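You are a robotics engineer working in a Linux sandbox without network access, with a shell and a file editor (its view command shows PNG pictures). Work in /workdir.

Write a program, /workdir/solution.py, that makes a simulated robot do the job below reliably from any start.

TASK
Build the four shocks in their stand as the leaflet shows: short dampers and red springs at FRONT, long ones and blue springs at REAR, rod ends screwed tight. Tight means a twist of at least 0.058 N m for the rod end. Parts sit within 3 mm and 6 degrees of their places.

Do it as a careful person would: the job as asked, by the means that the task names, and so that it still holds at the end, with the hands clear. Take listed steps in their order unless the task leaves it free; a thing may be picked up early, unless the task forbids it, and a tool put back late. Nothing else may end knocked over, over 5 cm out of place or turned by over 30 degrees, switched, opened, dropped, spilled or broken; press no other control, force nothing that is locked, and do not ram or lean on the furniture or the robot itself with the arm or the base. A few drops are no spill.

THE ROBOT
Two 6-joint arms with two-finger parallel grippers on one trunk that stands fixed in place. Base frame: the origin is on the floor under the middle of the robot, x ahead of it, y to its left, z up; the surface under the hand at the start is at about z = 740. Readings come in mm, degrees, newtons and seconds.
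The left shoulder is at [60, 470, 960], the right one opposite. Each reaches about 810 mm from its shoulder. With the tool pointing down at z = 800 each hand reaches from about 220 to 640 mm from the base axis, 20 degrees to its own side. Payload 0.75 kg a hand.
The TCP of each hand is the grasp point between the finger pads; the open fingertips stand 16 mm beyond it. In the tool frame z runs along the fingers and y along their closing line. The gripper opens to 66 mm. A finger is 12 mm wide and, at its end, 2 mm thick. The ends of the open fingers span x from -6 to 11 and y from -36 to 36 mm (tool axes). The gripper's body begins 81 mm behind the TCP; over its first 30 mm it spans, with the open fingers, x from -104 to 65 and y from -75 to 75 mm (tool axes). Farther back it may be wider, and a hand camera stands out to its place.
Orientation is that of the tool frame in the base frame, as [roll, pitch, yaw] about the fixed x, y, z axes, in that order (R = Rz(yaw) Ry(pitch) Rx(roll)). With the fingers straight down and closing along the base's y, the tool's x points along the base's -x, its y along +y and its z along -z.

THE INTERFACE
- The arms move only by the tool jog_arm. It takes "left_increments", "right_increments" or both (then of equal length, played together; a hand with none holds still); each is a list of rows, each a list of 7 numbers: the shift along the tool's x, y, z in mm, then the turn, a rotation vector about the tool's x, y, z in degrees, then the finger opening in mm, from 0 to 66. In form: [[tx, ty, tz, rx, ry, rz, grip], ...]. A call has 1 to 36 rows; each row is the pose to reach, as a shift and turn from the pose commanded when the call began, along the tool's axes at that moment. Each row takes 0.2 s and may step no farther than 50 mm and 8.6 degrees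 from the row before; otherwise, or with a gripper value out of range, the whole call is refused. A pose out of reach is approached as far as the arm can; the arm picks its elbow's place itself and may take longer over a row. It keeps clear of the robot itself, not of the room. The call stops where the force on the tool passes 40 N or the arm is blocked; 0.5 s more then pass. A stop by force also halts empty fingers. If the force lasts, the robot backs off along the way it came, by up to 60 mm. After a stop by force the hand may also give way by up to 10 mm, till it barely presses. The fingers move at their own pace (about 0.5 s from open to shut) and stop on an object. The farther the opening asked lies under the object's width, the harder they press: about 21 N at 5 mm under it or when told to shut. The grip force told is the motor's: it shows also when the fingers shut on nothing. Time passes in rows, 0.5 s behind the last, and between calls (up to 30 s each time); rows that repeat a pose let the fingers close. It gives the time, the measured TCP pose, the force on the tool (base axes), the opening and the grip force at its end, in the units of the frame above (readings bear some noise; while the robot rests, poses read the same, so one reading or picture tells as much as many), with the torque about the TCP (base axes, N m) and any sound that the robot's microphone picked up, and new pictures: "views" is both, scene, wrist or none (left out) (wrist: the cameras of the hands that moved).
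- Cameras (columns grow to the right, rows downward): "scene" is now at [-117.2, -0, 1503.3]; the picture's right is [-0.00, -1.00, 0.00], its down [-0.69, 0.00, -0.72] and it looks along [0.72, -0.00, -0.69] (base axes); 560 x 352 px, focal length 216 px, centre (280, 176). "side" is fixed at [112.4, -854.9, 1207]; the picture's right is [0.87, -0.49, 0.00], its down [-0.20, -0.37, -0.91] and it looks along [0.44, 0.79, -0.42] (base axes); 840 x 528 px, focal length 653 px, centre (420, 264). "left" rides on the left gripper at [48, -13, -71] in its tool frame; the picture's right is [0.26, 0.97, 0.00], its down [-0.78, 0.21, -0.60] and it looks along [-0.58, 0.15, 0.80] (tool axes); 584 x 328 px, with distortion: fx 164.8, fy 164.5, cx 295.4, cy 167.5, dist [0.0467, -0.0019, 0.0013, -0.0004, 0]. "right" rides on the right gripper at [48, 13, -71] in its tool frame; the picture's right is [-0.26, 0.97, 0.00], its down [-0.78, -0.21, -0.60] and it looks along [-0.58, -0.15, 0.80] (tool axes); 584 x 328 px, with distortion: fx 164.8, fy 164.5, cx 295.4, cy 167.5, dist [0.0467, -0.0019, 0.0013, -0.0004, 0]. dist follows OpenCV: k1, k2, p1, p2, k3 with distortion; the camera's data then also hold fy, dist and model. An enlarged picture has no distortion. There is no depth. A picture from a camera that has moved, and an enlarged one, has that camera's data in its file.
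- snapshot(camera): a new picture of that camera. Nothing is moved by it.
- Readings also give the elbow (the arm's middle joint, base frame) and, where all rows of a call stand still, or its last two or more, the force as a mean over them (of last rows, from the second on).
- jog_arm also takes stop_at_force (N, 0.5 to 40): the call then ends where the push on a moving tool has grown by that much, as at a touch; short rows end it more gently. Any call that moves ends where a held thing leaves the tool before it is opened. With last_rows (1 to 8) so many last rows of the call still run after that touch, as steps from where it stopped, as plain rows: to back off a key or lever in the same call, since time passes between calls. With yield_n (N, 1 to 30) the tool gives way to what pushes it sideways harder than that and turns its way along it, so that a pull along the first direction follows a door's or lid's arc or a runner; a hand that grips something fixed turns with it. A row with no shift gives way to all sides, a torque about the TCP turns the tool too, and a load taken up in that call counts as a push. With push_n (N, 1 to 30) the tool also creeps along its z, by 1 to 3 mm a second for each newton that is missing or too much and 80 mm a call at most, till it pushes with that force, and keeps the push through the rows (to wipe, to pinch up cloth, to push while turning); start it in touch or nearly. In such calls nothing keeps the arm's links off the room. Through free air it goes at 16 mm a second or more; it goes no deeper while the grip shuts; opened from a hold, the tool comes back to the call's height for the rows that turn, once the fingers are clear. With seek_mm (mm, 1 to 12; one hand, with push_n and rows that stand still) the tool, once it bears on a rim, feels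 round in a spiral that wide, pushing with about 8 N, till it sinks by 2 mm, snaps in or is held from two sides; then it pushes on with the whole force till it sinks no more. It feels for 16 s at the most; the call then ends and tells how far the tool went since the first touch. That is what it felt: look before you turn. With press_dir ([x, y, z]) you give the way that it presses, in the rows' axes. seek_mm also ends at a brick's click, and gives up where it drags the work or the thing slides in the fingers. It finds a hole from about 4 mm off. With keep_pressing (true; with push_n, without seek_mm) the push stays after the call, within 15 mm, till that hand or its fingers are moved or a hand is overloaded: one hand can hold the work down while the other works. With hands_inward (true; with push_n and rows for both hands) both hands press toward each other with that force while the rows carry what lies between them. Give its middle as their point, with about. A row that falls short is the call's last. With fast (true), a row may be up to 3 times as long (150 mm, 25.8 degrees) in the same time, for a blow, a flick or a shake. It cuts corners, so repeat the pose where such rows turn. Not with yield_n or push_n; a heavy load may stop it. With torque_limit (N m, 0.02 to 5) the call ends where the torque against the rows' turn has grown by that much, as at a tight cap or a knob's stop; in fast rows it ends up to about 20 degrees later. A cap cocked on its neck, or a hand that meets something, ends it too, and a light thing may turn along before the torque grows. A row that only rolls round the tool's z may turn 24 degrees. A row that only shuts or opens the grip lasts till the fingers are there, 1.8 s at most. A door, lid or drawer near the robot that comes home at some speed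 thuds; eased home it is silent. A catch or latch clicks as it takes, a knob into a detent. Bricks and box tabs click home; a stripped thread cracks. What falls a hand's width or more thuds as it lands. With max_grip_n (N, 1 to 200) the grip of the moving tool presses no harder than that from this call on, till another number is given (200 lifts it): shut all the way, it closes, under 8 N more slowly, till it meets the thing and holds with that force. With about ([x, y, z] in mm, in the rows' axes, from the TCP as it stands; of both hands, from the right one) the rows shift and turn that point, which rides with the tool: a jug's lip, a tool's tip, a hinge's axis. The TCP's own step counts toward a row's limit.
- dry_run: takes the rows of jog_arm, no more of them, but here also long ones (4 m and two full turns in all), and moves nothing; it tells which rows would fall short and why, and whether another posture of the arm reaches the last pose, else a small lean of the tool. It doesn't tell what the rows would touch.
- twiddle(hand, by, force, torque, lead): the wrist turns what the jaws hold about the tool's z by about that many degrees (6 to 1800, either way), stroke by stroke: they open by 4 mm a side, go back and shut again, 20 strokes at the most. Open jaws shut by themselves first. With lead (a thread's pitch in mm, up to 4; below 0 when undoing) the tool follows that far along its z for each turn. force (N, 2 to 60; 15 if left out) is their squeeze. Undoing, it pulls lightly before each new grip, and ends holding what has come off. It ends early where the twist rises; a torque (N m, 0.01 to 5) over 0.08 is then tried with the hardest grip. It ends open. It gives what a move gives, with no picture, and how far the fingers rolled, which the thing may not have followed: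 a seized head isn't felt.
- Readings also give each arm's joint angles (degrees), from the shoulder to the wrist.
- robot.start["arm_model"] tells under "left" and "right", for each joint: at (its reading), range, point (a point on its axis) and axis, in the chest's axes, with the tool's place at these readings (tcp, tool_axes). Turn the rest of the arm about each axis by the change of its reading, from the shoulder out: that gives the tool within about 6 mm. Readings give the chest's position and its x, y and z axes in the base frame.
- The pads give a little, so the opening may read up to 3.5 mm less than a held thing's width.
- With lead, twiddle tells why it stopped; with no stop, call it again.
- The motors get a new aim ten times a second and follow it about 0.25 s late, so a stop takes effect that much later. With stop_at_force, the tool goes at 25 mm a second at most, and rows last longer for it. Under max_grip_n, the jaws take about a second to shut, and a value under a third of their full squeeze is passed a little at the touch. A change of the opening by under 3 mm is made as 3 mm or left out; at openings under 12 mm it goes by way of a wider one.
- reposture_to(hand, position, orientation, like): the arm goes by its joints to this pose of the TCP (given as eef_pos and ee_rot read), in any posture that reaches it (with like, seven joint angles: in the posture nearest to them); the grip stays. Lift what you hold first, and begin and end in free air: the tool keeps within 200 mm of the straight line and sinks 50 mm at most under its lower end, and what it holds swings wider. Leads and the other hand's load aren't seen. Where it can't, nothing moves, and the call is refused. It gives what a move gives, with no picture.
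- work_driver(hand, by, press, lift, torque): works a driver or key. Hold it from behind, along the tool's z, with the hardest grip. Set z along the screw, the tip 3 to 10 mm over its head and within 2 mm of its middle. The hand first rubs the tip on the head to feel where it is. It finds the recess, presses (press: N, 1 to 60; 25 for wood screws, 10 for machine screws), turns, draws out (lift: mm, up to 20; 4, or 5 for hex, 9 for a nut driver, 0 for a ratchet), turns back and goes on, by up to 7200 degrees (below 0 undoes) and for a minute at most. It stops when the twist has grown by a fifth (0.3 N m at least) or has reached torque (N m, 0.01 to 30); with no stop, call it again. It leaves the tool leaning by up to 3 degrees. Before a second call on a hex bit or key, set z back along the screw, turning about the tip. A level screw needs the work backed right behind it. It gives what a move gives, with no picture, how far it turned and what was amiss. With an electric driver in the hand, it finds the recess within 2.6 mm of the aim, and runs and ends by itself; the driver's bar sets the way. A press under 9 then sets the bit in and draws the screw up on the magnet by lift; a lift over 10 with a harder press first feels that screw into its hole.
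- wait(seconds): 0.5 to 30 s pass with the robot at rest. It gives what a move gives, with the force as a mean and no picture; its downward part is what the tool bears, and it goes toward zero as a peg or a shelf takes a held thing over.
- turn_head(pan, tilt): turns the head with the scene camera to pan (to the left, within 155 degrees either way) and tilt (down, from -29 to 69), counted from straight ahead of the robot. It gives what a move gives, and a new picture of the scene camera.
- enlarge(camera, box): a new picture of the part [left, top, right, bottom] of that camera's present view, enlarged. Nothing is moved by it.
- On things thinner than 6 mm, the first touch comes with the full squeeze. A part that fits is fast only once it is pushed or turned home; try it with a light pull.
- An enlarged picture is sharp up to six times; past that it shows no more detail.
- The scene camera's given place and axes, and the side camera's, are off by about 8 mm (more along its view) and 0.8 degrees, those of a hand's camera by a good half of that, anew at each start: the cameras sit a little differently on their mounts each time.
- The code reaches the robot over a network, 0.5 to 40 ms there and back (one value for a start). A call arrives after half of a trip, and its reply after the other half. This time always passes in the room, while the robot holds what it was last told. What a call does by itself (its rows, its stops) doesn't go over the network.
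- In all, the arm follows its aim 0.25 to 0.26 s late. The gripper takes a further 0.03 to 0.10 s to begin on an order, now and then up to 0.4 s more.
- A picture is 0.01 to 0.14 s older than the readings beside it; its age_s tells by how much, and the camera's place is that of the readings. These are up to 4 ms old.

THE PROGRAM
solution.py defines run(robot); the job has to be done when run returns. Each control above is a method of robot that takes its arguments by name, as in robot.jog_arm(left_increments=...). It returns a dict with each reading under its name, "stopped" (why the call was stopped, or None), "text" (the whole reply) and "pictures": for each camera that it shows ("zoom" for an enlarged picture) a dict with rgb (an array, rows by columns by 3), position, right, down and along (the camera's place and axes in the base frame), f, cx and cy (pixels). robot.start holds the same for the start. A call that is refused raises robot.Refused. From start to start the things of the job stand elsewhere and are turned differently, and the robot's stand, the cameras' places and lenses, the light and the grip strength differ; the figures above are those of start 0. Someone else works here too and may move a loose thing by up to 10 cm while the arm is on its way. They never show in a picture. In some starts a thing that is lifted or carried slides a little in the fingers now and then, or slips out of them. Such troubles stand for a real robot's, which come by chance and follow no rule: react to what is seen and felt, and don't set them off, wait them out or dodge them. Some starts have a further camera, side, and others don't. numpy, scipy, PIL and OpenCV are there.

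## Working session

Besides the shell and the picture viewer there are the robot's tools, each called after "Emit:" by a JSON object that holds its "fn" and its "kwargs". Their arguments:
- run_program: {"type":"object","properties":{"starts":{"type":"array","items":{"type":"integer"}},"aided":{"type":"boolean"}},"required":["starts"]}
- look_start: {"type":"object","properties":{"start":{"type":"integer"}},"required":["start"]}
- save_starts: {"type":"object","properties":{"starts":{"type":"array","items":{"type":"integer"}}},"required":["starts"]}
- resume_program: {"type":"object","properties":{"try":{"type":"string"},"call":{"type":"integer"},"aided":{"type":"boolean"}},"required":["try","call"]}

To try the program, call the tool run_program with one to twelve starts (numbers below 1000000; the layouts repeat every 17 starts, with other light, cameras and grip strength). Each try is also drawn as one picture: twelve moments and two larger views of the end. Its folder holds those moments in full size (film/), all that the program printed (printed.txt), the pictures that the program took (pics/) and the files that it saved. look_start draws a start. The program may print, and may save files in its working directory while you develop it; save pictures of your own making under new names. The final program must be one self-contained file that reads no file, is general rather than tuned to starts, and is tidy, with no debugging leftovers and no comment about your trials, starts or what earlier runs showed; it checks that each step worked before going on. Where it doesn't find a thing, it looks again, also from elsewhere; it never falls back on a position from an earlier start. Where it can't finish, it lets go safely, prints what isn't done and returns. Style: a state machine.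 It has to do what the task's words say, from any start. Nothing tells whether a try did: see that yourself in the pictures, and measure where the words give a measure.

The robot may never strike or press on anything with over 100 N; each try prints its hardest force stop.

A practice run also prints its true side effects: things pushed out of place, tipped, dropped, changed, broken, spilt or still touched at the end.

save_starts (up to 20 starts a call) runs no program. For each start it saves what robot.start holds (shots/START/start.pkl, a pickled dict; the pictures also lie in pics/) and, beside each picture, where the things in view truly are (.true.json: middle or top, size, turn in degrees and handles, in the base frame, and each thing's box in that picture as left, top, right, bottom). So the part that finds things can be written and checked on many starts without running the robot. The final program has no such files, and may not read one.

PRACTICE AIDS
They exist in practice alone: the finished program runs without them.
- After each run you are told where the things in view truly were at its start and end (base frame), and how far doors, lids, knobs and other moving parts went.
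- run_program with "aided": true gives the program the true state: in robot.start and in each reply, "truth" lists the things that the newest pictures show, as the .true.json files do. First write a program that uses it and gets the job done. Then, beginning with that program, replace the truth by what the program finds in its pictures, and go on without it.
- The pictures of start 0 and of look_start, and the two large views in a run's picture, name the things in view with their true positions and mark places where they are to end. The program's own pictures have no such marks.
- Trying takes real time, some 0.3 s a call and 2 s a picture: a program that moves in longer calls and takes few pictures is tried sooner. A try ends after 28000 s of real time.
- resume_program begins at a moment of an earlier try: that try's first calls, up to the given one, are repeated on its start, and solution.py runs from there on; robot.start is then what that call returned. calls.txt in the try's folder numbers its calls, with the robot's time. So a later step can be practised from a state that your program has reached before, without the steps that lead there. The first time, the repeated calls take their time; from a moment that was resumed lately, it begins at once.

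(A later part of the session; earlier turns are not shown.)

```bash
cd /workdir; for d in runs/078_*; do echo $d; grep -E "^(screwed|seated|cupoff|hooked|TROUBLE|wedged|NEAR)" $d/notes.txt | cut -c1-130 | paste -sd' ' | sed 's/screwed/\n  screwed/g' | cut -c1-200; done
```

```text
runs/078_start144
NEAR 74.7 ['survey', 'park_both', 'park', 'go_to'] hooked 0.97 (-0.2,-0.8,0.6) (0.8,0.8,9.0) 
  screwed 23 -36.0 3 0 0 -3 3 -4 -1 0 4 2 2 2 1 8 11 7 6 4 14 5 9 7 2 2 8 8  seated 1.00 0.86 (0.2,-0.2,-0.3) 0.79 cupoff 0.91 0.61 
  screwed 23 -23.4 7 -1 -5 -4 -3 -3 0 -2 8 -1 2 6 2 1 6 1 2 3 2 3 3 2 19 11  seated 0.99 0.86 (-0.3,0.6,0.2) 1.2 cupoff 0.93 0.62 
  screwed 23 -29.6 0 -1 4 -2 -2 2 8 2 3 2 -2 0 0 -1 5 3 2 0 5 3 8 6 13 8 13  seated 0.94 0.86 (-0.2,-0.5,0.0) 0.69 cupoff 0.93 0.21 NEAR 74.5 ['survey', 'park_both', 'park', 'go_to'] 
  screwed 23 -3.4 -1 0 0 -1 0 -2 -3 -2 0 1 5 1 5 0 5 10 6 9 7 8 10  seated 1.0 0.98 (-0.1,-0.3,-0.3) 0.33 cupoff 0.92 0.26
runs/078_start145

  screwed 23 -35.6 -1 1 1 -2 2 -5 -3 -2 2 -3 0 4 3 5 5 6 5 4 9 4 5 6 6 9 7 14  seated 1.0 0.96 (0.2,0.1,-0.3) 0.51 cupoff 0.92 0.42 
  screwed 23 -35.5 0 0 -2 -2 -2 0 1 -1 3 0 9 8 15 5 4 7 5 13 1 7 5 9 6 6 26 21  seated 0.98 0.85 (-0.4,0.5,0.4) 1.5 cupoff 0.91 0.17 NEAR 73.6 ['survey', 'park_both', 'park', 'go_to'] 
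  screwed 23 -29.9 -2 3 0 1 -3 -4 1 1 -2 0 3 1 -1 4 4 6 6 5 8 8 6 7 8 10 12  seated 0.94 0.87 (-0.2,-0.3,0.1) 0.47 cupoff 0.94 0.31 
  screwed 23 -36.5 -2 0 0 0 2 1 0 2 4 1 4 10 4 1 4 3 5 18 8 5 6 5 6 6 10 15  seated 0.94 0.81 (-0.2,-0.4,0.1) 0.40 cupoff 0.94 0.21
runs/078_start146

  screwed 23 -3.3 0 0 -1 2 1 0 6 2 2 0 -1 -2 2 3 8 11 9 10 11 12 8  seated 0.86 0.92 (0.1,-0.0,-0.1) 0.59 cupoff 0.93 0.24 
  screwed 23 -10.0 2 1 4 0 0 -1 1 1 4 13 5 3 6 0 4 6 5 4 8 8 9 11  seated 0.95 0.92 (0.2,-0.5,-0.0) 0.12 cupoff 0.90 0.37 
  screwed 23 -2.8 -2 1 -2 -1 1 0 2 0 -1 -2 -2 -1 -1 5 2 4 8 4 7 15 10  seated 1.0 1.0 (0.0,-0.1,-0.5) 0.19 cupoff 0.94 0.25 wedged 13.4 
  screwed 23 -35.6 0 -2 -2 2 0 3 -1 3 3 4 2 5 6 4 5 5 5 7 1 6 6 6 4 10 8 11  seated 0.90 0.95 (0.0,-0.1,-0.3) 0.59 cupoff 0.89 0.59
runs/078_start147
NEAR 72.5 ['survey', 'park_both', 'park', 'go_to'] 
  screwed 23 -23.1 0 2 1 3 2 -1 1 0 -1 0 -1 6 3 1 3 5 7 7 6 7 7 11 8 10  seated 0.98 1.0 (0.2,0.1,-0.2) 0.25 cupoff 0.93 0.51 
  screwed 23 -36.2 6 3 3 3 5 7 3 5 6 7 1 9 4 5 7 6 5 5 6 8 11 8 8 12 7 11  seated 1.00 1.0 (0.2,-0.1,-0.4) 0.43 cupoff 0.93 0.57 
  screwed 23 -29.5 6 5 5 -1 0 0 5 6 1 7 3 8 7 3 7 8 8 8 8 5 8 6 9 9 12  seated 0.94 0.79 (-0.3,-0.7,0.6) 0.47 cupoff 0.86 0.26 
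  screwed 23 -29.6 2 2 2 1 -2 1 -3 0 3 1 1 0 5 3 6 5 6 4 7 6 3 8 10 6 13  seated 0.98 0.98 (0.2,0.1,-0.1) 0.18 cupoff 0.94 0.12
runs/078_start148
NEAR 68.5 ['run', 'run', 'place', 'watch'] 
  screwed 23 -35.8 0 2 0 -1 -1 -1 0 -4 -3 1 3 3 -2 2 5 4 5 6 6 7 6 10 6 6 15 12  seated 1.00 1.0 (0.0,-0.2,-0.4) 0.43 cupoff 0.91 0.29 TROUBLE pick something is in the way of the rod end 
  screwed 23 -30.0 -1 0 0 1 -2 0 2 0 2 -1 2 3 4 5 4 5 5 8 6 8 11 7 9 10 19  seated 0.95 0.91 (0.1,-0.2,-0.0) 0.22 cupoff 0.89 0.47 
  screwed 23 -29.8 0 0 5 0 0 -2 -2 1 0 0 5 7 8 2 3 1 6 5 4 5 7 7 8 10 10  seated 1.0 0.82 (0.1,-0.4,0.2) 0.36 cupoff 0.95 0.21 
  screwed 23 -30.3 4 2 2 3 2 1 4 2 -1 0 1 -1 7 8 6 5 4 5 10 8 8 7 7 9 15  seated 0.97 0.96 (-0.0,0.3,0.1) 0.97 cupoff 0.88 0.51
runs/078_start149

  screwed 23 -10.0 -1 -1 2 2 -1 1 -2 2 0 0 0 0 1 2 7 6 6 8 8 7 13 17  seated 1.0 1.0 (0.1,0.1,-0.4) 0.15 cupoff 0.94 0.47 
  screwed 23 -3.7 -3 0 -1 1 1 -2 -4 -2 0 2 2 0 9 3 8 8 9 9 6 13 14  seated 0.94 0.99 (0.0,0.2,-0.2) 0.41 cupoff 0.90 0.49 
  screwed 23 -36.4 0 -3 0 -1 -1 -2 -1 -3 -2 0 -2 1 3 -1 0 1 1 2 3 4 4 5 8 7 9 10  seated 0.95 1.0 (0.1,-0.2,-0.3) 0.37 cupoff 0.90 0.43 
  screwed 23 -30.0 -5 -2 0 -2 0 -1 -6 1 1 1 -2 0 0 3 4 8 8 7 6 19 7 4 8 11 14  seated 0.95 0.97 (-0.1,-0.2,-0.1) 0.55 cupoff 0.88 0.38
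runs/078_start150
NEAR 73.5 ['run', 'run', 'place', 'watch'] NEAR 59.5 ['run', 'run', 'place', 'watch'] NEAR 69.8 ['run', 'run', 'place', 'watch'] 
  screwed 23 -3.5 0 0 1 -1 -2 -1 -2 0 5 1 -1 -1 0 3 6 7 7 7 9 4 10  seated 1.0 1.0 (0.1,-0.1,-0.3) 0.23 cupoff 0.93 0.41 
  screwed 23 -3.3 0 -1 0 1 1 -1 -3 7 -1 6 0 -1 1 7 6 4 9 7 9 8 8  seated 1.00 0.93 (0.1,-0.3,-0.3) 0.15 cupoff 0.92 0.39 
  screwed 23 -10.3 3 1 0 0 2 -2 -2 1 0 3 2 3 6 2 3 8 6 9 8 8 9 9  seated 1.00 0.85 (-0.5,0.1,0.2) 0.56 cupoff 0.84 0.19 wedged 13.8 wedged 14.1 
  screwed 23 -16.8 3 0 -1 1 4 -1 0 3 0 0 6 6 5 5 1 8 4 8 5 8 7 15 9  seated 0.98 0.99 (0.1,-0.0,-0.3) 0.32 cupoff 0.90 0.23
runs/078_start151

  screwed 23 -3.6 -1 2 -2 -1 -1 0 -1 -2 0 -1 1 6 3 1 5 8 4 9 10 9 12  seated 0.97 0.97 (-0.0,-0.0,-0.3) 0.55 cupoff 0.91 0.68 
  screwed 23 -36.4 2 -4 1 -1 1 -1 -2 -1 -2 -3 -3 -1 4 3 3 7 3 9 7 8 7 9 8 6 8 9  seated 0.97 0.87 (-0.3,0.1,-0.0) 1.2 cupoff 0.95 0.53 
  screwed 23 -3.8 -2 1 0 0 -2 3 0 -1 0 -3 0 2 0 4 6 9 7 10 7 5 13  seated 0.98 0.83 (-0.2,0.2,0.3) 0.92 cupoff 0.89 0.44 TROUBLE pick the rod end is not where it was wedged 13.7 wedged 14.0 
  screwed 23 -36.5 1 3 1 1 -1 2 3 1 3 2 1 1 3 5 2 3 5 1 7 10 4 8 6 8 10 13  seated 0.94 0.85 (-0.3,-0.3,0.4) 1.1 cupoff 0.90 0.12
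```

```bash
cd /workdir && cat src/f_plan.py; cat exp/pl4.py
```

```text
# ---------------------------------------------------------------- planning

TILTS = np.arange(-150.0, 151.0, 5.0)     # of the fingers against a part's axis
SPINS = np.arange(-180.0, 180.0, 7.5)     # of the fingers round it
STROKE = 90.0
SPOTS = stack(np.array([290.0, 355.0, 420.0])[:, None], np.arange(-280.0, 281.0, 70.0), 0).reshape(-1, 3)
NEVER = 1000.0
# Pinches: the height on the part's axis, the extra opening, how far the closing line may run along the axis, the extra cost.
PINCHES = {"rod end": [(12.5, 8, 1.0, 0), (4.0, 8, 0.4, 2), (19.0, 8, 0.4, 2)],
           "damper": [(48.0, 8, 0.45, 0), (60.0, 8, 0.45, 1), (56.0, 20, 0.7, 2), (62.0, 36, 0.88, 4)]}
NUDGE, NUDGE_OPENING = 30.0, 7


class Hop(namedtuple("Hop", "cost arm part grasp goal slot pinch wider aside", defaults=[NEVER] + [None] * 6 + [0.0] * 2)):
    """One pick and place: the tool's attitude in the part's frame, the part as it is to end, and its slot if any.

    A pinch, given as the height on the part's axis, is a grasp that lets the part turn in the fingers; it opens
    them wider by some mm, and may have the pads aside, for room.
    """

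    def waist(self):
        return self.pinch or self.part.waist

    def opening(self):
        return self.part.opening + self.wider

    def tool(self):
        """The tool's attitude at the grasp; the roll of a lying damper does not tilt the closing line."""
        R = self.part.R @ self.grasp
        return turn_between(R[:, 1], R[:, 1] * [1, 1, 0]) @ R if self.part.kind == "damper" else R

    def grasp_pose(self):
        R = self.tool()
        return pads_at(self.part.at(self.waist()), R, self.part.floor()) + self.aside * heading(azimuth(R)), R


class Nudge(Hop):
    """A push along the floor towards the goal, with the fingers nearly shut."""

    def opening(self):
        return NUDGE_OPENING

    def way(self):
        return unit((self.goal.p - self.part.p) * [1, 1, 0])

    def grasp_pose(self):
        R = self.tool()
        return behind(self.part, self.way(), R), R


def behind(part, way, R):
    """The TCP that puts the fingertips just off the floor and just behind the part, for a push that way."""
    body, floor = np.concatenate(part.hull()), part.floor()
    p = pads_at(np.r_[part.at(part.height / 2)[:2], floor], R, floor + 1.5)
    fingers = np.concatenate(finger_points(NUDGE_OPENING)) @ R.mT + p[..., None, :]
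    front = np.where(fingers[..., 2] < body[:, 2].max() + 3, fingers @ way, -np.inf).max(-1)
    return p - (front - (body @ way).min() + 4)[..., None] * way


def pads_at(point, R, floor=0.0):
    """The TCP that puts the pads at the point, or higher where the fingertips would touch the floor."""
    dip = 5 * np.abs(R[..., 2, 2]) + 5.3 * np.abs(R[..., 2, 0])
    return point + np.maximum(floor + 0.8 + dip - point[2], 0)[..., None] * Z - R @ PAD


def off_spots(part):
    """How far the part is from the nearest of the spots where parts are put down."""
    return norm((SPOTS - part.at(part.waist))[:, :2]).min()


def posture_cost(arm, p, R):
    """Grows as the arm nears a joint limit, full stretch or a straight wrist."""
    q = arm.joints(p, R)
    room = stack(arm.margin(q) / 10, (q[..., 2] - 12) / 24, (q[..., 4] - 12) / 18).min(-1)
    return np.where(room > 0.15, 10 * np.clip(1 - room, 0, 1) ** 2, NEVER) + np.abs(q[..., 3]) / 90 + np.abs(q[..., 5]) / 120


def access_cost(arm, obstacles, p, R, gap, floor, leeway=0.0):
    """Cost of coming straight down to each pose from over the obstacles and working there with that opening."""
    cost = posture_cost(arm, p, R)
    for lift in np.linspace(0, max(obstacles.ceiling() - floor, 20), 4)[1:]:
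        fit = cost < NEVER
        cost[fit] = np.maximum(cost[fit], posture_cost(arm, p[fit] + lift * Z, R[fit]))
    fit, hand, floor = cost < NEVER, gripper_points(gap), min(floor, STAND_TOP)
    if fit.any():
        heights = R[fit][:, 2] @ hand.T + p[fit][:, 2:] + np.where(hand[:, 2] > -10, 7, -1) - floor
        room = np.min([obstacles.room(p[fit], R[fit], gap, floor) + leeway, heights.min(1),
                       1.5 * obstacles.peg_room(p[fit], R[fit], gap) + leeway / 3], 0)
        cost[fit] += np.where(room > 1.0, 14 * np.clip(1 - room / 8, 0, 1) ** 2, NEVER)
    return cost


def grasps(part):
    """The tool's attitudes in the part's frame, by tilt and spin; a rod end is held by its rim or by its faces."""
    return attitude(SPINS[::12] if part.kind == "rod end" else SPINS, TILTS[:, None])


def alike(part, cost):
    """For each grasp, the least cost among the grasps that hold the part in the same way."""
    if part.round:
        return np.broadcast_to(cost.min(-1, keepdims=True), cost.shape)
    return np.minimum(cost, np.roll(cost, cost.shape[-1] // 2, -1))


def hold_costs(arm, obstacles, part, attitudes=None):
    """Cost, by attitude and grasp, of working on the part where it is; the attitudes turn it round its waist."""
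    tools = (part.R[None] if attitudes is None else attitudes)[:, None, None] @ grasps(part)
    usable = (np.abs(tools[..., 2, 1]) < 0.1) & (tools[..., 2, 2] < -0.3)
    cost = np.full(usable.shape, NEVER)
    if usable.any():
        _, first, index = np.unique(np.round(tools[usable].reshape(-1, 9) @ np.sqrt(np.arange(2, 11)) ** 3, 5), True, True)
        R, floor = tools[usable][first], part.floor()
        cost[usable] = access_cost(arm, obstacles, pads_at(part.at(part.waist), R, floor), R, part.opening, floor)[index]
    return cost


def slot_costs(arm, obstacles, part):
    """Attitudes of a part at its place in the stand, and the cost of each grasp; a rod end needs room for a stroke."""
    attitudes = rot_z(SPINS) if part.kind == "rod end" else part.R[None]
    cost = hold_costs(arm, obstacles, part, attitudes)
    if part.kind == "rod end":
        sweep = np.array([np.roll(cost, k, 0) for k in range(int(STROKE / 7.5) + 1)])
        cost = 0.7 * sweep.max(0) + 0.3 * sweep.mean(0) + NEVER * (sweep.max(0) >= NEVER) + [0, 25, 0, 25]
    if part.kind == "damper":
        cost = np.max([np.roll(cost, k, -1) for k in (-1, 0, 1)], 0)
    cost = cost + 0.25 * np.minimum(np.max([np.roll(cost, k, 1) for k in (-2, -1, 1, 2)], 0) - cost, 20).clip(0)
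    backward = np.where((TILTS < -20) & (part.kind == "damper"), 25, NEVER)
    steep = np.where(part.kind == "rod end", 15 * (TILTS > 50), 0)
    return attitudes, cost + np.where(TILTS < 15, backward, ((TILTS - 32) / 14) ** 2 + steep)[:, None]


class Planner:
    """Chooses the next pick and place, by way of free slots or of the mat where one grasp does not do.

    With leeway (mm), pinches and nudges may come that much nearer to obstacles, whose outlines have a margin.
    """

    def __init__(self, arms, bench, failed, leeway):
        self.arms, self.bench, self.failed, self.leeway, self.memo = arms, bench, failed, leeway, {}

    def remembered(self, function, part, *arguments):
        key = function.__name__, part if part.kind == "damper" else str(part), arguments
        if key not in self.memo:
            self.memo[key] = function(part, *arguments)
        return self.memo[key]

    def surroundings(self, part, later):
        """The obstacles without that part; if later, with the shocks as they will stand when it is due."""
        kinds = KINDS[:KINDS.index(part.kind)] if later else []
        return self.bench.obstacles(part, more=[self.bench.due(index, kind) for index in range(4) for kind in kinds])

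    def shunned(self, part, tools):
        """Extra cost of the tool's attitudes that are like those of failed tries on the same spot."""
        tried = [R for point, R in self.failed if norm(point - part.at(part.middle)) < 15]
        return sum((12 * np.exp((np.sum(tools * R, (-1, -2)) - 3) / 0.15) for R in tried), np.zeros(tools.shape[:-2]))

    def access(self, hop):
        """The cost of reaching the hop's grasp, with the part as it is known now."""
        p, R = hop.grasp_pose()
        return access_cost(hop.arm, self.bench.obstacles(hop.part), p[None], R[None], hop.opening(), hop.part.floor(), 3.0)[0]

    def slot_options(self, part, index):
        """The poses of the part in that slot, and the cost by arm, pose and grasp."""
        goal = self.bench.due(index, part.kind, part.long if part.kind == "damper" else None)
        tables = [slot_costs(arm, self.surroundings(part, True), goal) for arm in self.arms]
        attitudes, costs = tables[0][0], np.array([cost for _, cost in tables])
        return [(goal, R, index) for R in attitudes], costs + self.shunned(goal, attitudes[:, None, None] @ grasps(goal))

    def free_spots(self, reach=36.0):
        obstacles = self.bench.obstacles()
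        around = np.concatenate([ring(radius, 5) for radius in np.arange(reach, 10, -18)])
        return [spot for spot in SPOTS if obstacles.clearance(around + spot) > 10]

    def stations(self, part, upright):
        """Places where the part may wait, like slot_options."""
        rests, options = part.rests()[:1 if upright else None], []
        if part.kind == "damper":
            options = [self.remembered(self.slot_options, part, index) for index in self.bench.vacant()]
            rests = [(height, rot_z(SPINS[::2]) @ part.R) for height, _ in rests[1:]]
        obstacles = self.surroundings(part if part.kind == "damper" else Part(part.kind, part.long), True)
        for spot in self.free_spots(36 if upright else max(36, part.waist)):
            for height, attitudes in rests:
                goal = part.resting(spot + height * Z, attitudes[0])
                goal.p[:2] += (spot - goal.at(part.waist))[:2]
                costs = np.array([hold_costs(arm, obstacles, goal, attitudes) for arm in self.arms])
                costs += self.shunned(goal, attitudes[:, None, None] @ grasps(goal)) + 2 * (spot[0] < 300)
                options.append(([(goal, R, None) for R in attitudes], costs))
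        return options

    def route(self, part, fetch=False, later=False):
        """The first hop of the part's cheapest way into the stand; if fetch, a hop to a place where it can wait."""
        bench, hop_cost = self.bench, 25 if part.kind == "damper" else 12
        slots = [index for index in bench.wanting(part) if bench.parked(index) in (None, part)]
        options = [self.remembered(self.slot_options, part, index) for index in slots]
        if not options:
            return Hop()
        faces = np.array([0, 3, 0, 3]) if part.kind == "rod end" else 0
        start = np.array([hold_costs(arm, self.surroundings(part, later), part)[0] for arm in self.arms])
        start += faces + self.shunned(part, part.R @ grasps(part))
        places, costs = sum((item[0] for item in options), []), np.concatenate([item[1] for item in options], 1)
        onward = alike(part, costs.min(1))
        options = self.remembered(self.stations, part, part.upright()) if fetch or (start + onward).min() > hop_cost + 3 else []
        costs = costs + NEVER * fetch
        if options:
            waiting = np.concatenate([item[1] for item in options], 1)
            for _ in range(3):
                via = waiting + ((waiting + faces + onward[:, None]).min((0, 2, 3)) + hop_cost)[:, None, None]
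                onward = np.minimum(onward, alike(part, via.min(1)))
            places, costs = places + sum((item[0] for item in options), []), np.concatenate([costs, via], 1)
        total = start + alike(part, costs.min(1))
        side, tilt, spin = np.unravel_index(total.argmin(), total.shape)
        choice = np.where(alike(part, np.arange(total.shape[-1]) != spin), np.inf, costs[side, :, tilt])
        place, turned = np.unravel_index(choice.argmin(), choice.shape)
        (goal, R, slot), held = places[place], grasps(part)[tilt]
        goal = goal.resting(goal.at(part.waist), R @ held[turned] @ held[spin].T, part.waist)
        return Hop(total.min(), self.arms[side], part, held[spin], goal, slot)

    def pinch(self, part, obstacles):
        """A hop that brings a lying rod end or damper out into the open; the fingers turn it as they close."""
        tools, floor, best = attitude(SPINS, TILTS[np.abs(TILTS - 5) < 53, None]), part.floor(), Hop()
        spots, crosswise = self.free_spots(max(36, part.waist)), np.abs(tools[..., 1] @ part.R[:, 2])
        awkward = 10 * crosswise * np.sqrt(1 - crosswise ** 2) + 2 * crosswise + self.shunned(part, tools)
        for arm, (waist, wider, most, extra), aside in itertools.product(self.arms, PINCHES[part.kind], (0.0, -3.5, 3.5)):
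            point, opening = part.at(waist), part.opening + wider
            p = pads_at(point, tools, floor) + aside * heading(SPINS)
            start = access_cost(arm, obstacles, p, tools, opening, floor, self.leeway) + awkward
            start += extra + NEVER * (crosswise > most) + abs(aside)
            for spot in sorted(spots, key=lambda spot: norm(spot - [365, -arm.mirror * 170, 0]))[:3 * (start.min() < best.cost)]:
                there = spot + (point[2] - floor) * Z
                end = access_cost(arm, obstacles, pads_at(there, tools), tools, opening, 0)
                total = start + end.min(1, keepdims=True)
                lean, spin = np.unravel_index(total.argmin(), total.shape)
                if total.min() < best.cost:
                    grasp = part.R.T @ tools[lean, spin]
                    goal = part.resting(there, tools[lean, end[lean].argmin()] @ grasp.T, waist)
                    best = Hop(total.min(), arm, part, grasp, goal, None, waist, wider, aside)
        return best

    def hardship(self, part, obstacles):
        """How hard it is to get at the part where it lies."""
        far = min(norm((part.p - arm.shoulder)[:2]) for arm in self.arms)
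        costs = [hold_costs(arm, obstacles, part).min() for arm in self.arms]
        costs += [] if part.round else [self.pinch(part, obstacles).cost + 10]
        return min(40, *costs) + max(abs(far - 450) - 120, 0) / 4 + max(far - 680, 0)

    def nudge(self, part):
        """A hop that pushes a low part to where it is easier to get at; a damper's tab also turns as it rolls."""
        bench, floor, beads, best = self.bench, part.floor(), part.beads(), Hop()
        obstacles, tools = bench.obstacles(part), attitude(SPINS[::2], np.arange(-30.0, 61.0, 10.0)[:, None]).reshape(-1, 3, 3)
        before = self.hardship(part, obstacles)
        for way in heading(SPINS[::2]):
            goal = part.moved(part.p + NUDGE * way, part.R)
            goal.p[2] += min(bench.floor(goal.at(part.middle)) - floor, 0)
            track = beads[:, None, :3] + np.arange(8, NUDGE, 4)[:, None] * way
            pegs = norm((track[:, :, None] - obstacles.pegs)[..., :2]).min((1, 2), initial=np.inf) - obstacles.PEG
            room = np.minimum(obstacles.clearance(track, floor), pegs)
            if (room < np.minimum(beads[:, 3], obstacles.ROOM) - 1.5 - self.leeway).any():
                continue
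            rolling = 12 * norm(np.cross(way, part.R[:, 2])) ** 4 * (part.kind == "damper")
            gain, start = before - self.hardship(goal, obstacles) + rolling, behind(part, way, tools)
            for arm in self.arms * int(gain > 5):
                cost = np.max([access_cost(arm, obstacles, start + step * way, tools, NUDGE_OPENING, floor, self.leeway)
                               for step in np.linspace(0, NUDGE + 4, 5)], 0)
                cost += 8 * np.abs(tools[..., 1] @ way) + self.shunned(part, tools) + 20 * ramp(gain, 40, 0)
                if cost.min() < best.cost:
                    best = Nudge(cost.min(), arm, part, part.R.T @ tools[cost.argmin()], goal)
        return best

    def put_away(self, arm):
        """A hop that ends with a held damper in a vacant slot, or else with the part at rest on a free spot of the mat."""
        part, obstacles, best = arm.held, self.bench.obstacles(), Hop(np.inf)
        for index, flip in itertools.product(self.bench.vacant(), (0, 180) if part.kind == "damper" else ()):
            goal = self.bench.due(index, "damper", part.long)
            goal.R = rot_z(flip) @ goal.R
            R = goal.R @ part.seat[1].T
            p = goal.p - R @ part.seat[0]
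            cost = access_cost(arm, obstacles, p[None], R[None], part.opening, 0)[0] + self.shunned(goal, R)
            if cost < min(best.cost, 24):
                best = Hop(cost, arm, part, part.seat[1].T, goal, index)
        if best.arm:
            return best
        tools = attitude(SPINS, TILTS[np.abs(TILTS - 5) < 53, None])
        tilt = angle(tools @ part.seat[1][:, 2], Z)
        unrest = np.minimum(np.abs(tilt - 90), tilt + NEVER * (part.kind == "damper"))
        points = part.in_hand() @ tools.mT
        for spot in SPOTS:
            p = spot - points[..., 2].min(-1)[..., None] * Z
            cost = access_cost(arm, obstacles, p, tools, part.opening + 8, 0)
            cost += unrest / 2 + norm(spot - [355, -arm.mirror * 100, 0]) / 40
            cost += 5 * (obstacles.ROOM - obstacles.clearance(points + p[..., None, :]))
            cost += 2 * (obstacles.ROOM - obstacles.clearance(spread(part.height / 2 + 25, 12.0) + spot + 5 * Z))
            pick = np.unravel_index(cost.argmin(), cost.shape)
            if cost.min() < best.cost:
                goal = part.moved(p[pick] + tools[pick] @ part.seat[0], tools[pick] @ part.seat[1])
                best = Hop(cost.min(), arm, part, part.seat[1].T, goal, None, part.waist, 8)
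        return best

    def turning(self, index):
        """The hand and the stroke with which the rod end in that slot is best turned."""
        part = self.bench.shocks[index][-1]
        places, costs = self.slot_options(part, index)
        side, place, tilt, spin = np.unravel_index(costs.argmin(), costs.shape)
        goal, R, _ = places[place]
        return Hop(costs.min(), self.arms[side], part, grasps(part)[tilt, spin], goal.moved(goal.p, R), index)

    def way_out(self, part, fetch=False):
        """The part's route; where that is poor, a pinch or a nudge."""
        hop = self.route(part, fetch)
        in_the_open = part.kind == "damper" and off_spots(part) < 22
        if hop.cost > 50 and not (part.round or part.upright() or in_the_open):
            pinch = self.pinch(part, self.bench.obstacles(part))
            hop = pinch._replace(cost=50 + pinch.cost) if 50 + pinch.cost < hop.cost else hop
        if hop.cost > 90 and (part.kind == "cup" or not part.upright()):
            nudge = self.nudge(part)
            hop = nudge._replace(cost=90 + nudge.cost / 5) if nudge.arm and 90 + nudge.cost / 5 < hop.cost else hop
        return hop

    def next_hop(self, kind):
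        """The next hop towards mounting a part of that kind, or None."""
        bench = self.bench
        spare = [part for part in bench.loose if part.kind != "damper"]
        if kind == "damper":
            for part in spare:
                if bench.stand_slabs()[0].aside(part.p) < 170 and part.p[0] > bench.stand[0][0] - 50:
                    later = self.route(part, later=True).cost
                    hop = self.way_out(part, fetch=True) if later > 15 else Hop()
                    if hop.cost < min(later - 3, NEVER):
                        return hop
        due = [part for part in bench.loose if part.kind == kind]
        if kind == "damper":
            due = [part for part in due if part.long] or due
        hop = min((self.way_out(part) for part in due), key=lambda hop: hop.cost, default=Hop())
        if hop.cost < NEVER:
            return hop
        goals = due + [bench.due(index, kind) for part in due for index in bench.wanting(part)]
        distances = {part: min((part.distance(goal) for goal in goals if goal is not part), default=np.inf) for part in spare}
        near = [part for part in spare if distances[part] < (110 if off_spots(part) > 10 else 45)]
        hops = (self.way_out(part, fetch=True) for part in sorted(near, key=distances.get))
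        return next((hop for hop in hops if hop.cost < NEVER), None)
exec(open('/workdir/exp/pl3.py').read().split("if __name__")[0])
import time
F=firsts()
def make(seed):
    g=np.random.default_rng(seed); U=g.uniform
    src=get(F[g.integers(17)]).bench; src2=get(F[g.integers(17)]).bench; j=get(F[g.integers(17)]); B=j.bench
    while True:
        sy=50.*g.integers(-1,3); B.stand=(np.array([g.choice([505,505,505,555.,455]),sy,B.stand[0][2]]),np.eye(3))
        yaw=U(-10,14); B.leaflet=[Slab(np.array([U(758,827),sy+U(-100,120),0]),yaw,(92,222),300,.3)]
        rack=Slab(np.array([U(560,630),sy+U(170,320),0]),U(-18,12),src.boards[RACK_TOP].half,RACK_TOP)
        board=Slab(np.array([U(460,710),sy-U(230,330),0]),U(-40,30),src2.boards[BOARD_TOP].half,BOARD_TOP)
        ok=True
        for s in (rack,board):
            pts=block((-s.half[0],s.half[0]),(-s.half[1],s.half[1]),(0,1),8)@rot_z(s.yaw).T+s.middle
            ok&=min(o.aside(pts).min() for o in B.stand_slabs()+B.leaflet)>8
        if not ok: continue
        B.boards={RACK_TOP:rack,BOARD_TOP:board}; B.loose=[]
        for S,top,kind in((src,RACK_TOP,'damper'),(src2,BOARD_TOP,'rod end')):
            a,b=S.boards[top],B.boards[top]; T=rot_z(b.yaw-a.yaw)
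            B.loose+=[p.moved(b.middle+T@(p.p-a.middle),T@p.R) for p in S.loose if p.kind==kind]
        if min(o.aside(p.at(12)) for p in B.loose for o in B.stand_slabs()+B.leaflet)>14: break
    for kind,long in [('spring',0),('spring',0),('spring',1),('spring',1)]+[('cup',0)]*4:
        while True:
            p=np.array([U(340,650),sy+U(60,400),0]) if kind=='spring' else np.array([U(290,760),sy+U(-450,120),0])
            if min(norm((p-A.shoulder)[:2]) for A in j.arms)>720 or abs(p[1])>490: continue
            if min(o.aside(p) for o in B.stand_slabs()+B.leaflet+[rack,board])>24 and all(norm((q.at(q.middle)-p)[:2])>40 for q in B.loose): break
        B.loose.append(Part(kind,bool(long),p))
    return j
def simulate(j,every=False):
    B=j.bench; out=[]
    for k in range(60):
        left=[len(s) for s in B.shocks]
        if min(left)==4: break
        kind=KINDS[min(left)]
        for j.searches in range(3):
            h=j.planner().next_hop(kind)
            if h: break
        if h is None: out.append('STUCK %s'%[(str(p),p.p.round(),p.upright()) for p in B.loose if p.kind==kind]); break
        if every or h.cost>=40: out.append(describe(h).rsplit(' @')[0])
        P=h.part; P.p,P.R=h.goal.p,h.goal.R
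        if h.pinch:
            mid=P.at(P.middle); R=rot_z(atan2(P.R[1,2],P.R[0,2]))@rot_y(95); q=P.resting(np.r_[mid[:2],5.1],R); P.p,P.R=q.p,q.R
        if h.slot is not None and h.slot in B.wanting(P): B.loose.remove(P); B.shocks[h.slot].append(P)
    return k,out
if __name__=='__main__':
  for n in range(int(sys.argv[1]),int(sys.argv[2])):
    j=make(n); t=time.time(); k,out=simulate(j,os.environ.get('ALL')); B=j.bench
    print(n,B.stand[0][:2].round(),k,'%.0fs'%(time.time()-t),' | '.join(out)[:260],flush=True)
```

Emit:
{"fn": "run_program", "kwargs": {"starts": [136,137,138,139,140,141,142,143]}}

```text
start 136: the program ran to its end; ended at 3010 s after 2608 calls; force stops 0; side effects: none; picture: runs/079_start136/film.png
truly, at the start (base frame, mm): short damper middle [596.0, 191.0, 801.0], turned -100.0 degrees; red spring middle [484.0, 224.0, 769.0], turned -122.0 degrees; spring cup middle [481.0, -481.0, 747.0], turned -16.0 degrees; short damper middle [597.0, 287.0, 801.0], turned -93.0 degrees; red spring middle [359.0, 242.0, 769.0], turned -51.0 degrees; spring cup middle [553.0, -75.0, 747.0], turned 103.0 degrees; long damper middle [596.0, 239.0, 809.0], turned -86.0 degrees; blue spring middle [400.0, 164.0, 777.0], turned 67.0 degrees; spring cup middle [305.0, -265.0, 747.0], turned -77.0 degrees; long damper middle [595.0, 143.0, 809.0], turned -79.0 degrees; blue spring middle [509.0, 155.0, 777.0], turned 105.0 degrees; spring cup middle [447.0, -57.0, 747.0], turned -5.0 degrees; rod end middle [545.0, -289.0, 766.0], turned -97.0 degrees; rod end middle [549.0, -331.0, 766.0], turned -87.0 degrees; rod end middle [553.0, -373.0, 766.0], turned -77.0 degrees; rod end middle [578.0, -476.0, 745.0], turned -148.0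 degrees
truly, at the end (base frame, mm): short damper middle [505.0, 34.0, 805.0], turned -94.0 degrees; red spring middle [505.0, 35.0, 814.0], turned -147.0 degrees; spring cup middle [505.0, -134.0, 862.0], turned 51.0 degrees; short damper middle [505.0, -22.0, 805.0], turned -94.0 degrees; red spring middle [504.0, -22.0, 814.0], turned 177.0 degrees; spring cup middle [505.0, -78.0, 862.0], turned -94.0 degrees; long damper middle [505.0, -78.0, 813.0], turned -94.0 degrees; blue spring middle [505.0, -78.0, 822.0], turned -36.0 degrees; spring cup middle [505.0, -22.0, 846.0], turned 96.0 degrees; long damper middle [505.0, -134.0, 813.0], turned -93.0 degrees; blue spring middle [505.0, -135.0, 822.0], turned 53.0 degrees; spring cup middle [505.0, 34.0, 846.0], turned 62.0 degrees; rod end middle [505.0, -78.0, 881.0], turned -75.0 degrees; rod end middle [505.0, -134.0, 881.0], turned -87.0 degrees; rod end middle [505.0, -22.0, 865.0], turned -67.0 degrees; rod end middle [505.0, 34.0, 865.0], turned 17.0 degrees
hops 21 calls 2608 1551 s cpu 93 mem 305 [] [] []

start 137: the program ran to its end; ended at 3014 s after 2595 calls; force stops 0; side effects: none; picture: runs/079_start137/film.png
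truly, at the start (base frame, mm): short damper middle [596.0, 293.0, 801.0], turned -102.0 degrees; red spring middle [441.0, 344.0, 769.0], turned -120.0 degrees; spring cup middle [392.0, -359.0, 747.0], turned -53.0 degrees; short damper middle [600.0, 389.0, 801.0], turned -95.0 degrees; red spring middle [374.0, 322.0, 769.0], turned -57.0 degrees; spring cup middle [597.0, -228.0, 747.0], turned -47.0 degrees; long damper middle [598.0, 341.0, 809.0], turned -88.0 degrees; blue spring middle [344.0, 189.0, 777.0], turned 20.0 degrees; spring cup middle [602.0, 122.0, 747.0], turned -13.0 degrees; long damper middle [594.0, 245.0, 809.0], turned -81.0 degrees; blue spring middle [425.0, 288.0, 777.0], turned -10.0 degrees; spring cup middle [417.0, -38.0, 747.0], turned 115.0 degrees; rod end middle [522.0, -143.0, 766.0], turned -97.0 degrees; rod end middle [526.0, -185.0, 766.0], turned -87.0 degrees; rod end middle [512.0, -223.0, 759.0], turned -139.0 degrees; rod end middle [516.0, -313.0, 745.0], turned 177.0 degrees
truly, at the end (base frame, mm): short damper middle [505.0, 78.0, 805.0], turned -94.0 degrees; red spring middle [505.0, 134.0, 814.0], turned -54.0 degrees; spring cup middle [505.0, 22.0, 862.0], turned 177.0 degrees; short damper middle [505.0, 134.0, 805.0], turned -94.0 degrees; red spring middle [505.0, 78.0, 814.0], turned 99.0 degrees; spring cup middle [505.0, -34.0, 862.0], turned -35.0 degrees; long damper middle [505.0, 22.0, 813.0], turned -94.0 degrees; blue spring middle [505.0, -34.0, 822.0], turned 44.0 degrees; spring cup middle [505.0, 134.0, 846.0], turned -22.0 degrees; long damper middle [505.0, -34.0, 813.0], turned -94.0 degrees; blue spring middle [505.0, 22.0, 822.0], turned 60.0 degrees; spring cup middle [505.0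, 78.0, 846.0], turned 179.0 degrees; rod end middle [505.0, -34.0, 881.0], turned -54.0 degrees; rod end middle [505.0, 22.0, 881.0], turned -60.0 degrees; rod end middle [505.0, 78.0, 865.0], turned -163.0 degrees; rod end middle [505.0, 134.0, 865.0], turned -137.0 degrees
Trouble in pick: the cup is not where it was.
hops 21 calls 2595 1628 s cpu 108 mem 313 ['pick the cup is not where it was'] [] []

start 138: the program ran to its end; ended at 3240 s after 2829 calls; force stops 0; side effects: none; picture: runs/079_start138/film.png
truly, at the start (base frame, mm): short damper middle [579.0, 208.0, 801.0], turned -92.0 degrees; red spring middle [384.0, 177.0, 769.0], turned -61.0 degrees; spring cup middle [573.0, 73.0, 747.0], turned 161.0 degrees; short damper middle [567.0, 303.0, 801.0], turned -85.0 degrees; red spring middle [529.0, 420.0, 769.0], turned 0.0 degrees; spring cup middle [566.0, -348.0, 747.0], turned 82.0 degrees; long damper middle [573.0, 255.0, 809.0], turned -78.0 degrees; blue spring middle [450.0, 200.0, 777.0], turned 44.0 degrees; spring cup middle [317.0, -309.0, 747.0], turned 107.0 degrees; long damper middle [585.0, 160.0, 809.0], turned -71.0 degrees; blue spring middle [351.0, 360.0, 777.0], turned 151.0 degrees; spring cup middle [449.0, -130.0, 747.0], turned -70.0 degrees; rod end middle [632.0, -136.0, 759.0], turned -139.0 degrees; rod end middle [627.0, -195.0, 766.0], turned -96.0 degrees; rod end middle [624.0, -237.0, 766.0], turned -86.0 degrees; rod end middle [619.0, -311.0, 747.0], turned 170.0 degrees
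truly, at the end (base frame, mm): short damper middle [505.0, 134.0, 805.0], turned -94.0 degrees; red spring middle [505.0, 78.0, 814.0], turned -79.0 degrees; spring cup middle [505.0, 21.0, 862.0], turned 138.0 degrees; short damper middle [505.0, 78.0, 805.0], turned -94.0 degrees; red spring middle [505.0, 134.0, 814.0], turned -6.0 degrees; spring cup middle [505.0, -34.0, 862.0], turned 81.0 degrees; long damper middle [505.0, -34.0, 813.0], turned -94.0 degrees; blue spring middle [505.0, 22.0, 822.0], turned 18.0 degrees; spring cup middle [505.0, 134.0, 846.0], turned -156.0 degrees; long damper middle [505.0, 22.0, 813.0], turned -90.0 degrees; blue spring middle [505.0, -34.0, 822.0], turned 15.0 degrees; spring cup middle [505.0, 78.0, 846.0], turned 17.0 degrees; rod end middle [505.0, 78.0, 865.0], turned -136.0 degrees; rod end middle [505.0, 22.0, 881.0], turned -49.0 degrees; rod end middle [505.0, -34.0, 881.0], turned -47.0 degrees; rod end middle [505.0, 134.0, 865.0], turned 18.0 degrees
Trouble in pick: something is in the way of the rod end.
hops 24 calls 2829 1714 s cpu 116 mem 344 ['pick something is in the way of the rod end'] [] []

start 139: the program ran to its end; ended at 3456 s after 2953 calls; force stops 0; side effects: none; picture: runs/079_start139/film.png
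truly, at the start (base frame, mm): short damper middle [605.0, 248.0, 801.0], turned -100.0 degrees; red spring middle [645.0, 128.0, 769.0], turned -111.0 degrees; spring cup middle [712.0, -240.0, 747.0], turned 115.0 degrees; short damper middle [606.0, 344.0, 801.0], turned -93.0 degrees; red spring middle [503.0, 310.0, 769.0], turned 16.0 degrees; spring cup middle [496.0, 50.0, 747.0], turned 97.0 degrees; long damper middle [605.0, 296.0, 809.0], turned -86.0 degrees; blue spring middle [425.0, 101.0, 777.0], turned 51.0 degrees; spring cup middle [389.0, -129.0, 747.0], turned 166.0 degrees; long damper middle [604.0, 200.0, 809.0], turned -79.0 degrees; blue spring middle [468.0, 249.0, 777.0], turned 110.0 degrees; spring cup middle [518.0, -366.0, 747.0], turned 93.0 degrees; rod end middle [573.0, -176.0, 766.0], turned -80.0 degrees; rod end middle [597.0, -200.0, 759.0], turned 76.0 degrees; rod end middle [631.0, -299.0, 759.0], turned -52.0 degrees; rod end middle [625.0, -433.0, 745.0], turned 135.0 degrees
truly, at the end (base frame, mm): short damper middle [555.0, 84.0, 805.0], turned -90.0 degrees; red spring middle [555.0, 84.0, 814.0], turned -86.0 degrees; spring cup middle [555.0, -84.0, 862.0], turned 156.0 degrees; short damper middle [555.0, 28.0, 805.0], turned -94.0 degrees; red spring middle [555.0, 28.0, 814.0], turned 168.0 degrees; spring cup middle [555.0, 84.0, 846.0], turned 94.0 degrees; long damper middle [555.0, -84.0, 813.0], turned -94.0 degrees; blue spring middle [555.0, -84.0, 822.0], turned 52.0 degrees; spring cup middle [555.0, 28.0, 846.0], turned -132.0 degrees; long damper middle [555.0, -28.0, 813.0], turned -94.0 degrees; blue spring middle [555.0, -28.0, 822.0], turned -5.0 degrees; spring cup middle [555.0, -28.0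, 862.0], turned -2.0 degrees; rod end middle [555.0, -84.0, 881.0], turned -56.0 degrees; rod end middle [555.0, -28.0, 881.0], turned 93.0 degrees; rod end middle [555.0, 28.0, 865.0], turned -7.0 degrees; rod end middle [555.0, 84.0, 865.0], turned 34.0 degrees
hops 26 calls 2953 1870 s cpu 139 mem 359 [] [] []

start 140: the program ran to its end; ended at 3144 s after 2636 calls; force stops 0; side effects: none; picture: runs/079_start140/film.png
truly, at the start (base frame, mm): short damper middle [558.0, 305.0, 801.0], turned -107.0 degrees; red spring middle [455.0, 241.0, 769.0], turned -96.0 degrees; spring cup middle [752.0, -324.0, 747.0], turned -158.0 degrees; short damper middle [571.0, 400.0, 801.0], turned -100.0 degrees; red spring middle [446.0, 366.0, 769.0], turned -53.0 degrees; spring cup middle [408.0, -44.0, 747.0], turned 144.0 degrees; long damper middle [564.0, 353.0, 809.0], turned -93.0 degrees; blue spring middle [376.0, 173.0, 777.0], turned 156.0 degrees; spring cup middle [561.0, 25.0, 747.0], turned -175.0 degrees; long damper middle [551.0, 258.0, 809.0], turned -86.0 degrees; blue spring middle [437.0, 304.0, 777.0], turned 113.0 degrees; spring cup middle [582.0, -346.0, 747.0], turned -107.0 degrees; rod end middle [577.0, -62.0, 745.0], turned 161.0 degrees; rod end middle [576.0, -85.0, 745.0], turned -108.0 degrees; rod end middle [509.0, -242.0, 766.0], turned -52.0 degrees; rod end middle [530.0, -278.0, 766.0], turned -42.0 degrees
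truly, at the end (base frame, mm): short damper middle [505.0, 134.0, 805.0], turned -94.0 degrees; red spring middle [505.0, 134.0, 814.0], turned -70.0 degrees; spring cup middle [505.0, 23.0, 862.0], turned -97.0 degrees; short damper middle [505.0, 78.0, 805.0], turned -94.0 degrees; red spring middle [505.0, 79.0, 814.0], turned 24.0 degrees; spring cup middle [505.0, 134.0, 846.0], turned -140.0 degrees; long damper middle [505.0, 22.0, 813.0], turned -94.0 degrees; blue spring middle [505.0, 23.0, 822.0], turned 145.0 degrees; spring cup middle [505.0, 78.0, 846.0], turned 140.0 degrees; long damper middle [505.0, -34.0, 813.0], turned -94.0 degrees; blue spring middle [504.0, -34.0, 822.0], turned -14.0 degrees; spring cup middle [505.0, -34.0, 862.0], turned -44.0 degrees; rod end middle [505.0, 22.0, 881.0], turned 42.0 degrees; rod end middle [505.0, 134.0, 865.0], turned -162.0 degrees; rod end middle [505.0, 78.0, 865.0], turned 42.0 degrees; rod end middle [505.0, -34.0, 881.0], turned -61.0 degrees
hops 23 calls 2636 1645 s cpu 97 mem 308 [] [] []

start 141: the program ran to its end; ended at 2914 s after 2440 calls; force stops 0; side effects: none; picture: runs/079_start141/film.png
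truly, at the start (base frame, mm): short damper middle [585.0, 357.0, 801.0], turned -91.0 degrees; red spring middle [439.0, 236.0, 769.0], turned 78.0 degrees; spring cup middle [498.0, -60.0, 747.0], turned 93.0 degrees; short damper middle [572.0, 452.0, 801.0], turned -84.0 degrees; red spring middle [377.0, 372.0, 769.0], turned -39.0 degrees; spring cup middle [476.0, -146.0, 747.0], turned 128.0 degrees; long damper middle [578.0, 405.0, 809.0], turned -77.0 degrees; blue spring middle [391.0, 185.0, 777.0], turned 170.0 degrees; spring cup middle [326.0, 25.0, 747.0], turned 74.0 degrees; long damper middle [591.0, 310.0, 809.0], turned -70.0 degrees; blue spring middle [471.0, 393.0, 777.0], turned 84.0 degrees; spring cup middle [409.0, 54.0, 747.0], turned 172.0 degrees; rod end middle [586.0, -134.0, 766.0], turned -98.0 degrees; rod end middle [589.0, -176.0, 766.0], turned -88.0 degrees; rod end middle [592.0, -218.0, 766.0], turned -78.0 degrees; rod end middle [595.0, -260.0, 766.0], turned -68.0 degrees
truly, at the end (base frame, mm): short damper middle [505.0, 184.0, 805.0], turned -94.0 degrees; red spring middle [505.0, 183.0, 814.0], turned 89.0 degrees; spring cup middle [505.0, 16.0, 862.0], turned 40.0 degrees; short damper middle [505.0, 128.0, 805.0], turned -94.0 degrees; red spring middle [505.0, 128.0, 814.0], turned 81.0 degrees; spring cup middle [505.0, 184.0, 846.0], turned 149.0 degrees; long damper middle [505.0, 16.0, 813.0], turned -94.0 degrees; blue spring middle [506.0, 72.0, 822.0], turned -121.0 degrees; spring cup middle [505.0, 128.0, 846.0], turned 85.0 degrees; long damper middle [505.0, 72.0, 813.0], turned -90.0 degrees; blue spring middle [504.0, 16.0, 822.0], turned -164.0 degrees; spring cup middle [505.0, 72.0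, 862.0], turned -120.0 degrees; rod end middle [505.0, 16.0, 881.0], turned -48.0 degrees; rod end middle [505.0, 184.0, 865.0], turned 25.0 degrees; rod end middle [505.0, 128.0, 865.0], turned 50.0 degrees; rod end middle [505.0, 72.0, 881.0], turned 88.0 degrees
hops 21 calls 2440 1497 s cpu 76 mem 308 [] [] []

start 142: the program ran to its end; ended at 3319 s after 2819 calls; force stops 0; side effects: none; picture: runs/079_start142/film.png
truly, at the start (base frame, mm): short damper middle [586.0, 290.0, 801.0], turned -98.0 degrees; red spring middle [507.0, 216.0, 769.0], turned -60.0 degrees; spring cup middle [445.0, 44.0, 747.0], turned -109.0 degrees; short damper middle [585.0, 386.0, 801.0], turned -91.0 degrees; red spring middle [505.0, 410.0, 769.0], turned 6.0 degrees; spring cup middle [571.0, -100.0, 747.0], turned 92.0 degrees; long damper middle [586.0, 338.0, 809.0], turned -84.0 degrees; blue spring middle [566.0, 143.0, 777.0], turned 73.0 degrees; spring cup middle [502.0, -365.0, 747.0], turned -138.0 degrees; long damper middle [586.0, 242.0, 809.0], turned -77.0 degrees; blue spring middle [556.0, 187.0, 777.0], turned 96.0 degrees; spring cup middle [561.0, -222.0, 747.0], turned 30.0 degrees; rod end middle [575.0, -165.0, 745.0], turned -156.0 degrees; rod end middle [712.0, -203.0, 759.0], turned -8.0 degrees; rod end middle [692.0, -248.0, 766.0], turned -120.0 degrees; rod end middle [574.0, -355.0, 745.0], turned 47.0 degrees
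truly, at the end (base frame, mm): short damper middle [505.0, 84.0, 805.0], turned -90.0 degrees; red spring middle [505.0, 85.0, 814.0], turned -31.0 degrees; spring cup middle [505.0, -28.0, 862.0], turned -103.0 degrees; short damper middle [505.0, 28.0, 805.0], turned -94.0 degrees; red spring middle [505.0, 28.0, 814.0], turned 122.0 degrees; spring cup middle [505.0, 85.0, 846.0], turned 89.0 degrees; long damper middle [505.0, -28.0, 813.0], turned -94.0 degrees; blue spring middle [505.0, -28.0, 822.0], turned 108.0 degrees; spring cup middle [505.0, 28.0, 846.0], turned -33.0 degrees; long damper middle [505.0, -84.0, 813.0], turned -94.0 degrees; blue spring middle [504.0, -84.0, 822.0], turned 167.0 degrees; spring cup middle [505.0, -84.0, 862.0], turned 45.0 degrees; rod end middle [505.0, 84.0, 865.0], turned -140.0 degrees; rod end middle [505.0, 28.0, 865.0], turned 22.0 degrees; rod end middle [505.0, -84.0, 881.0], turned 112.0 degrees; rod end middle [505.0, -28.0, 881.0], turned 119.0 degrees
hops 26 calls 2819 1767 s cpu 142 mem 327 [] [] []

start 143: the program ran to its end; ended at 3399 s after 2995 calls; force stops 0; side effects: none; picture: runs/079_start143/film.png
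truly, at the start (base frame, mm): short damper middle [598.0, 239.0, 801.0], turned -91.0 degrees; red spring middle [522.0, 267.0, 769.0], turned -67.0 degrees; spring cup middle [329.0, -97.0, 747.0], turned -126.0 degrees; short damper middle [584.0, 334.0, 801.0], turned -84.0 degrees; red spring middle [409.0, 357.0, 769.0], turned -47.0 degrees; spring cup middle [610.0, 57.0, 747.0], turned 163.0 degrees; long damper middle [591.0, 287.0, 809.0], turned -77.0 degrees; blue spring middle [387.0, 135.0, 777.0], turned 64.0 degrees; spring cup middle [596.0, -66.0, 747.0], turned 43.0 degrees; long damper middle [605.0, 192.0, 809.0], turned -70.0 degrees; blue spring middle [357.0, 257.0, 777.0], turned 121.0 degrees; spring cup middle [444.0, -13.0, 747.0], turned 38.0 degrees; rod end middle [642.0, -85.0, 747.0], turned -51.0 degrees; rod end middle [578.0, -235.0, 759.0], turned 104.0 degrees; rod end middle [542.0, -266.0, 759.0], turned -98.0 degrees; rod end middle [526.0, -295.0, 766.0], turned -99.0 degrees
truly, at the end (base frame, mm): short damper middle [505.0, 78.0, 805.0], turned -88.0 degrees; red spring middle [505.0, 134.0, 814.0], turned -56.0 degrees; spring cup middle [505.0, 78.0, 846.0], turned -87.0 degrees; short damper middle [505.0, 134.0, 805.0], turned -94.0 degrees; red spring middle [504.0, 79.0, 814.0], turned 153.0 degrees; spring cup middle [505.0, 134.0, 846.0], turned -162.0 degrees; long damper middle [505.0, -34.0, 813.0], turned -94.0 degrees; blue spring middle [505.0, -34.0, 822.0], turned 58.0 degrees; spring cup middle [505.0, 22.0, 862.0], turned 57.0 degrees; long damper middle [505.0, 22.0, 813.0], turned -94.0 degrees; blue spring middle [505.0, 22.0, 822.0], turned -1.0 degrees; spring cup middle [505.0, -34.0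, 862.0], turned 27.0 degrees; rod end middle [505.0, 22.0, 881.0], turned 30.0 degrees; rod end middle [505.0, 134.0, 865.0], turned -136.0 degrees; rod end middle [505.0, 78.0, 865.0], turned -109.0 degrees; rod end middle [505.0, -34.0, 881.0], turned -80.0 degrees
Trouble in place: the short damper does not show between the fingers.
Trouble in pick: the rod end is not where it was.
hops 25 calls 2995 1903 s cpu 170 mem 359 ['place the short damper does not show between the fingers', 'pick the rod end is not where it was'] [] []
```

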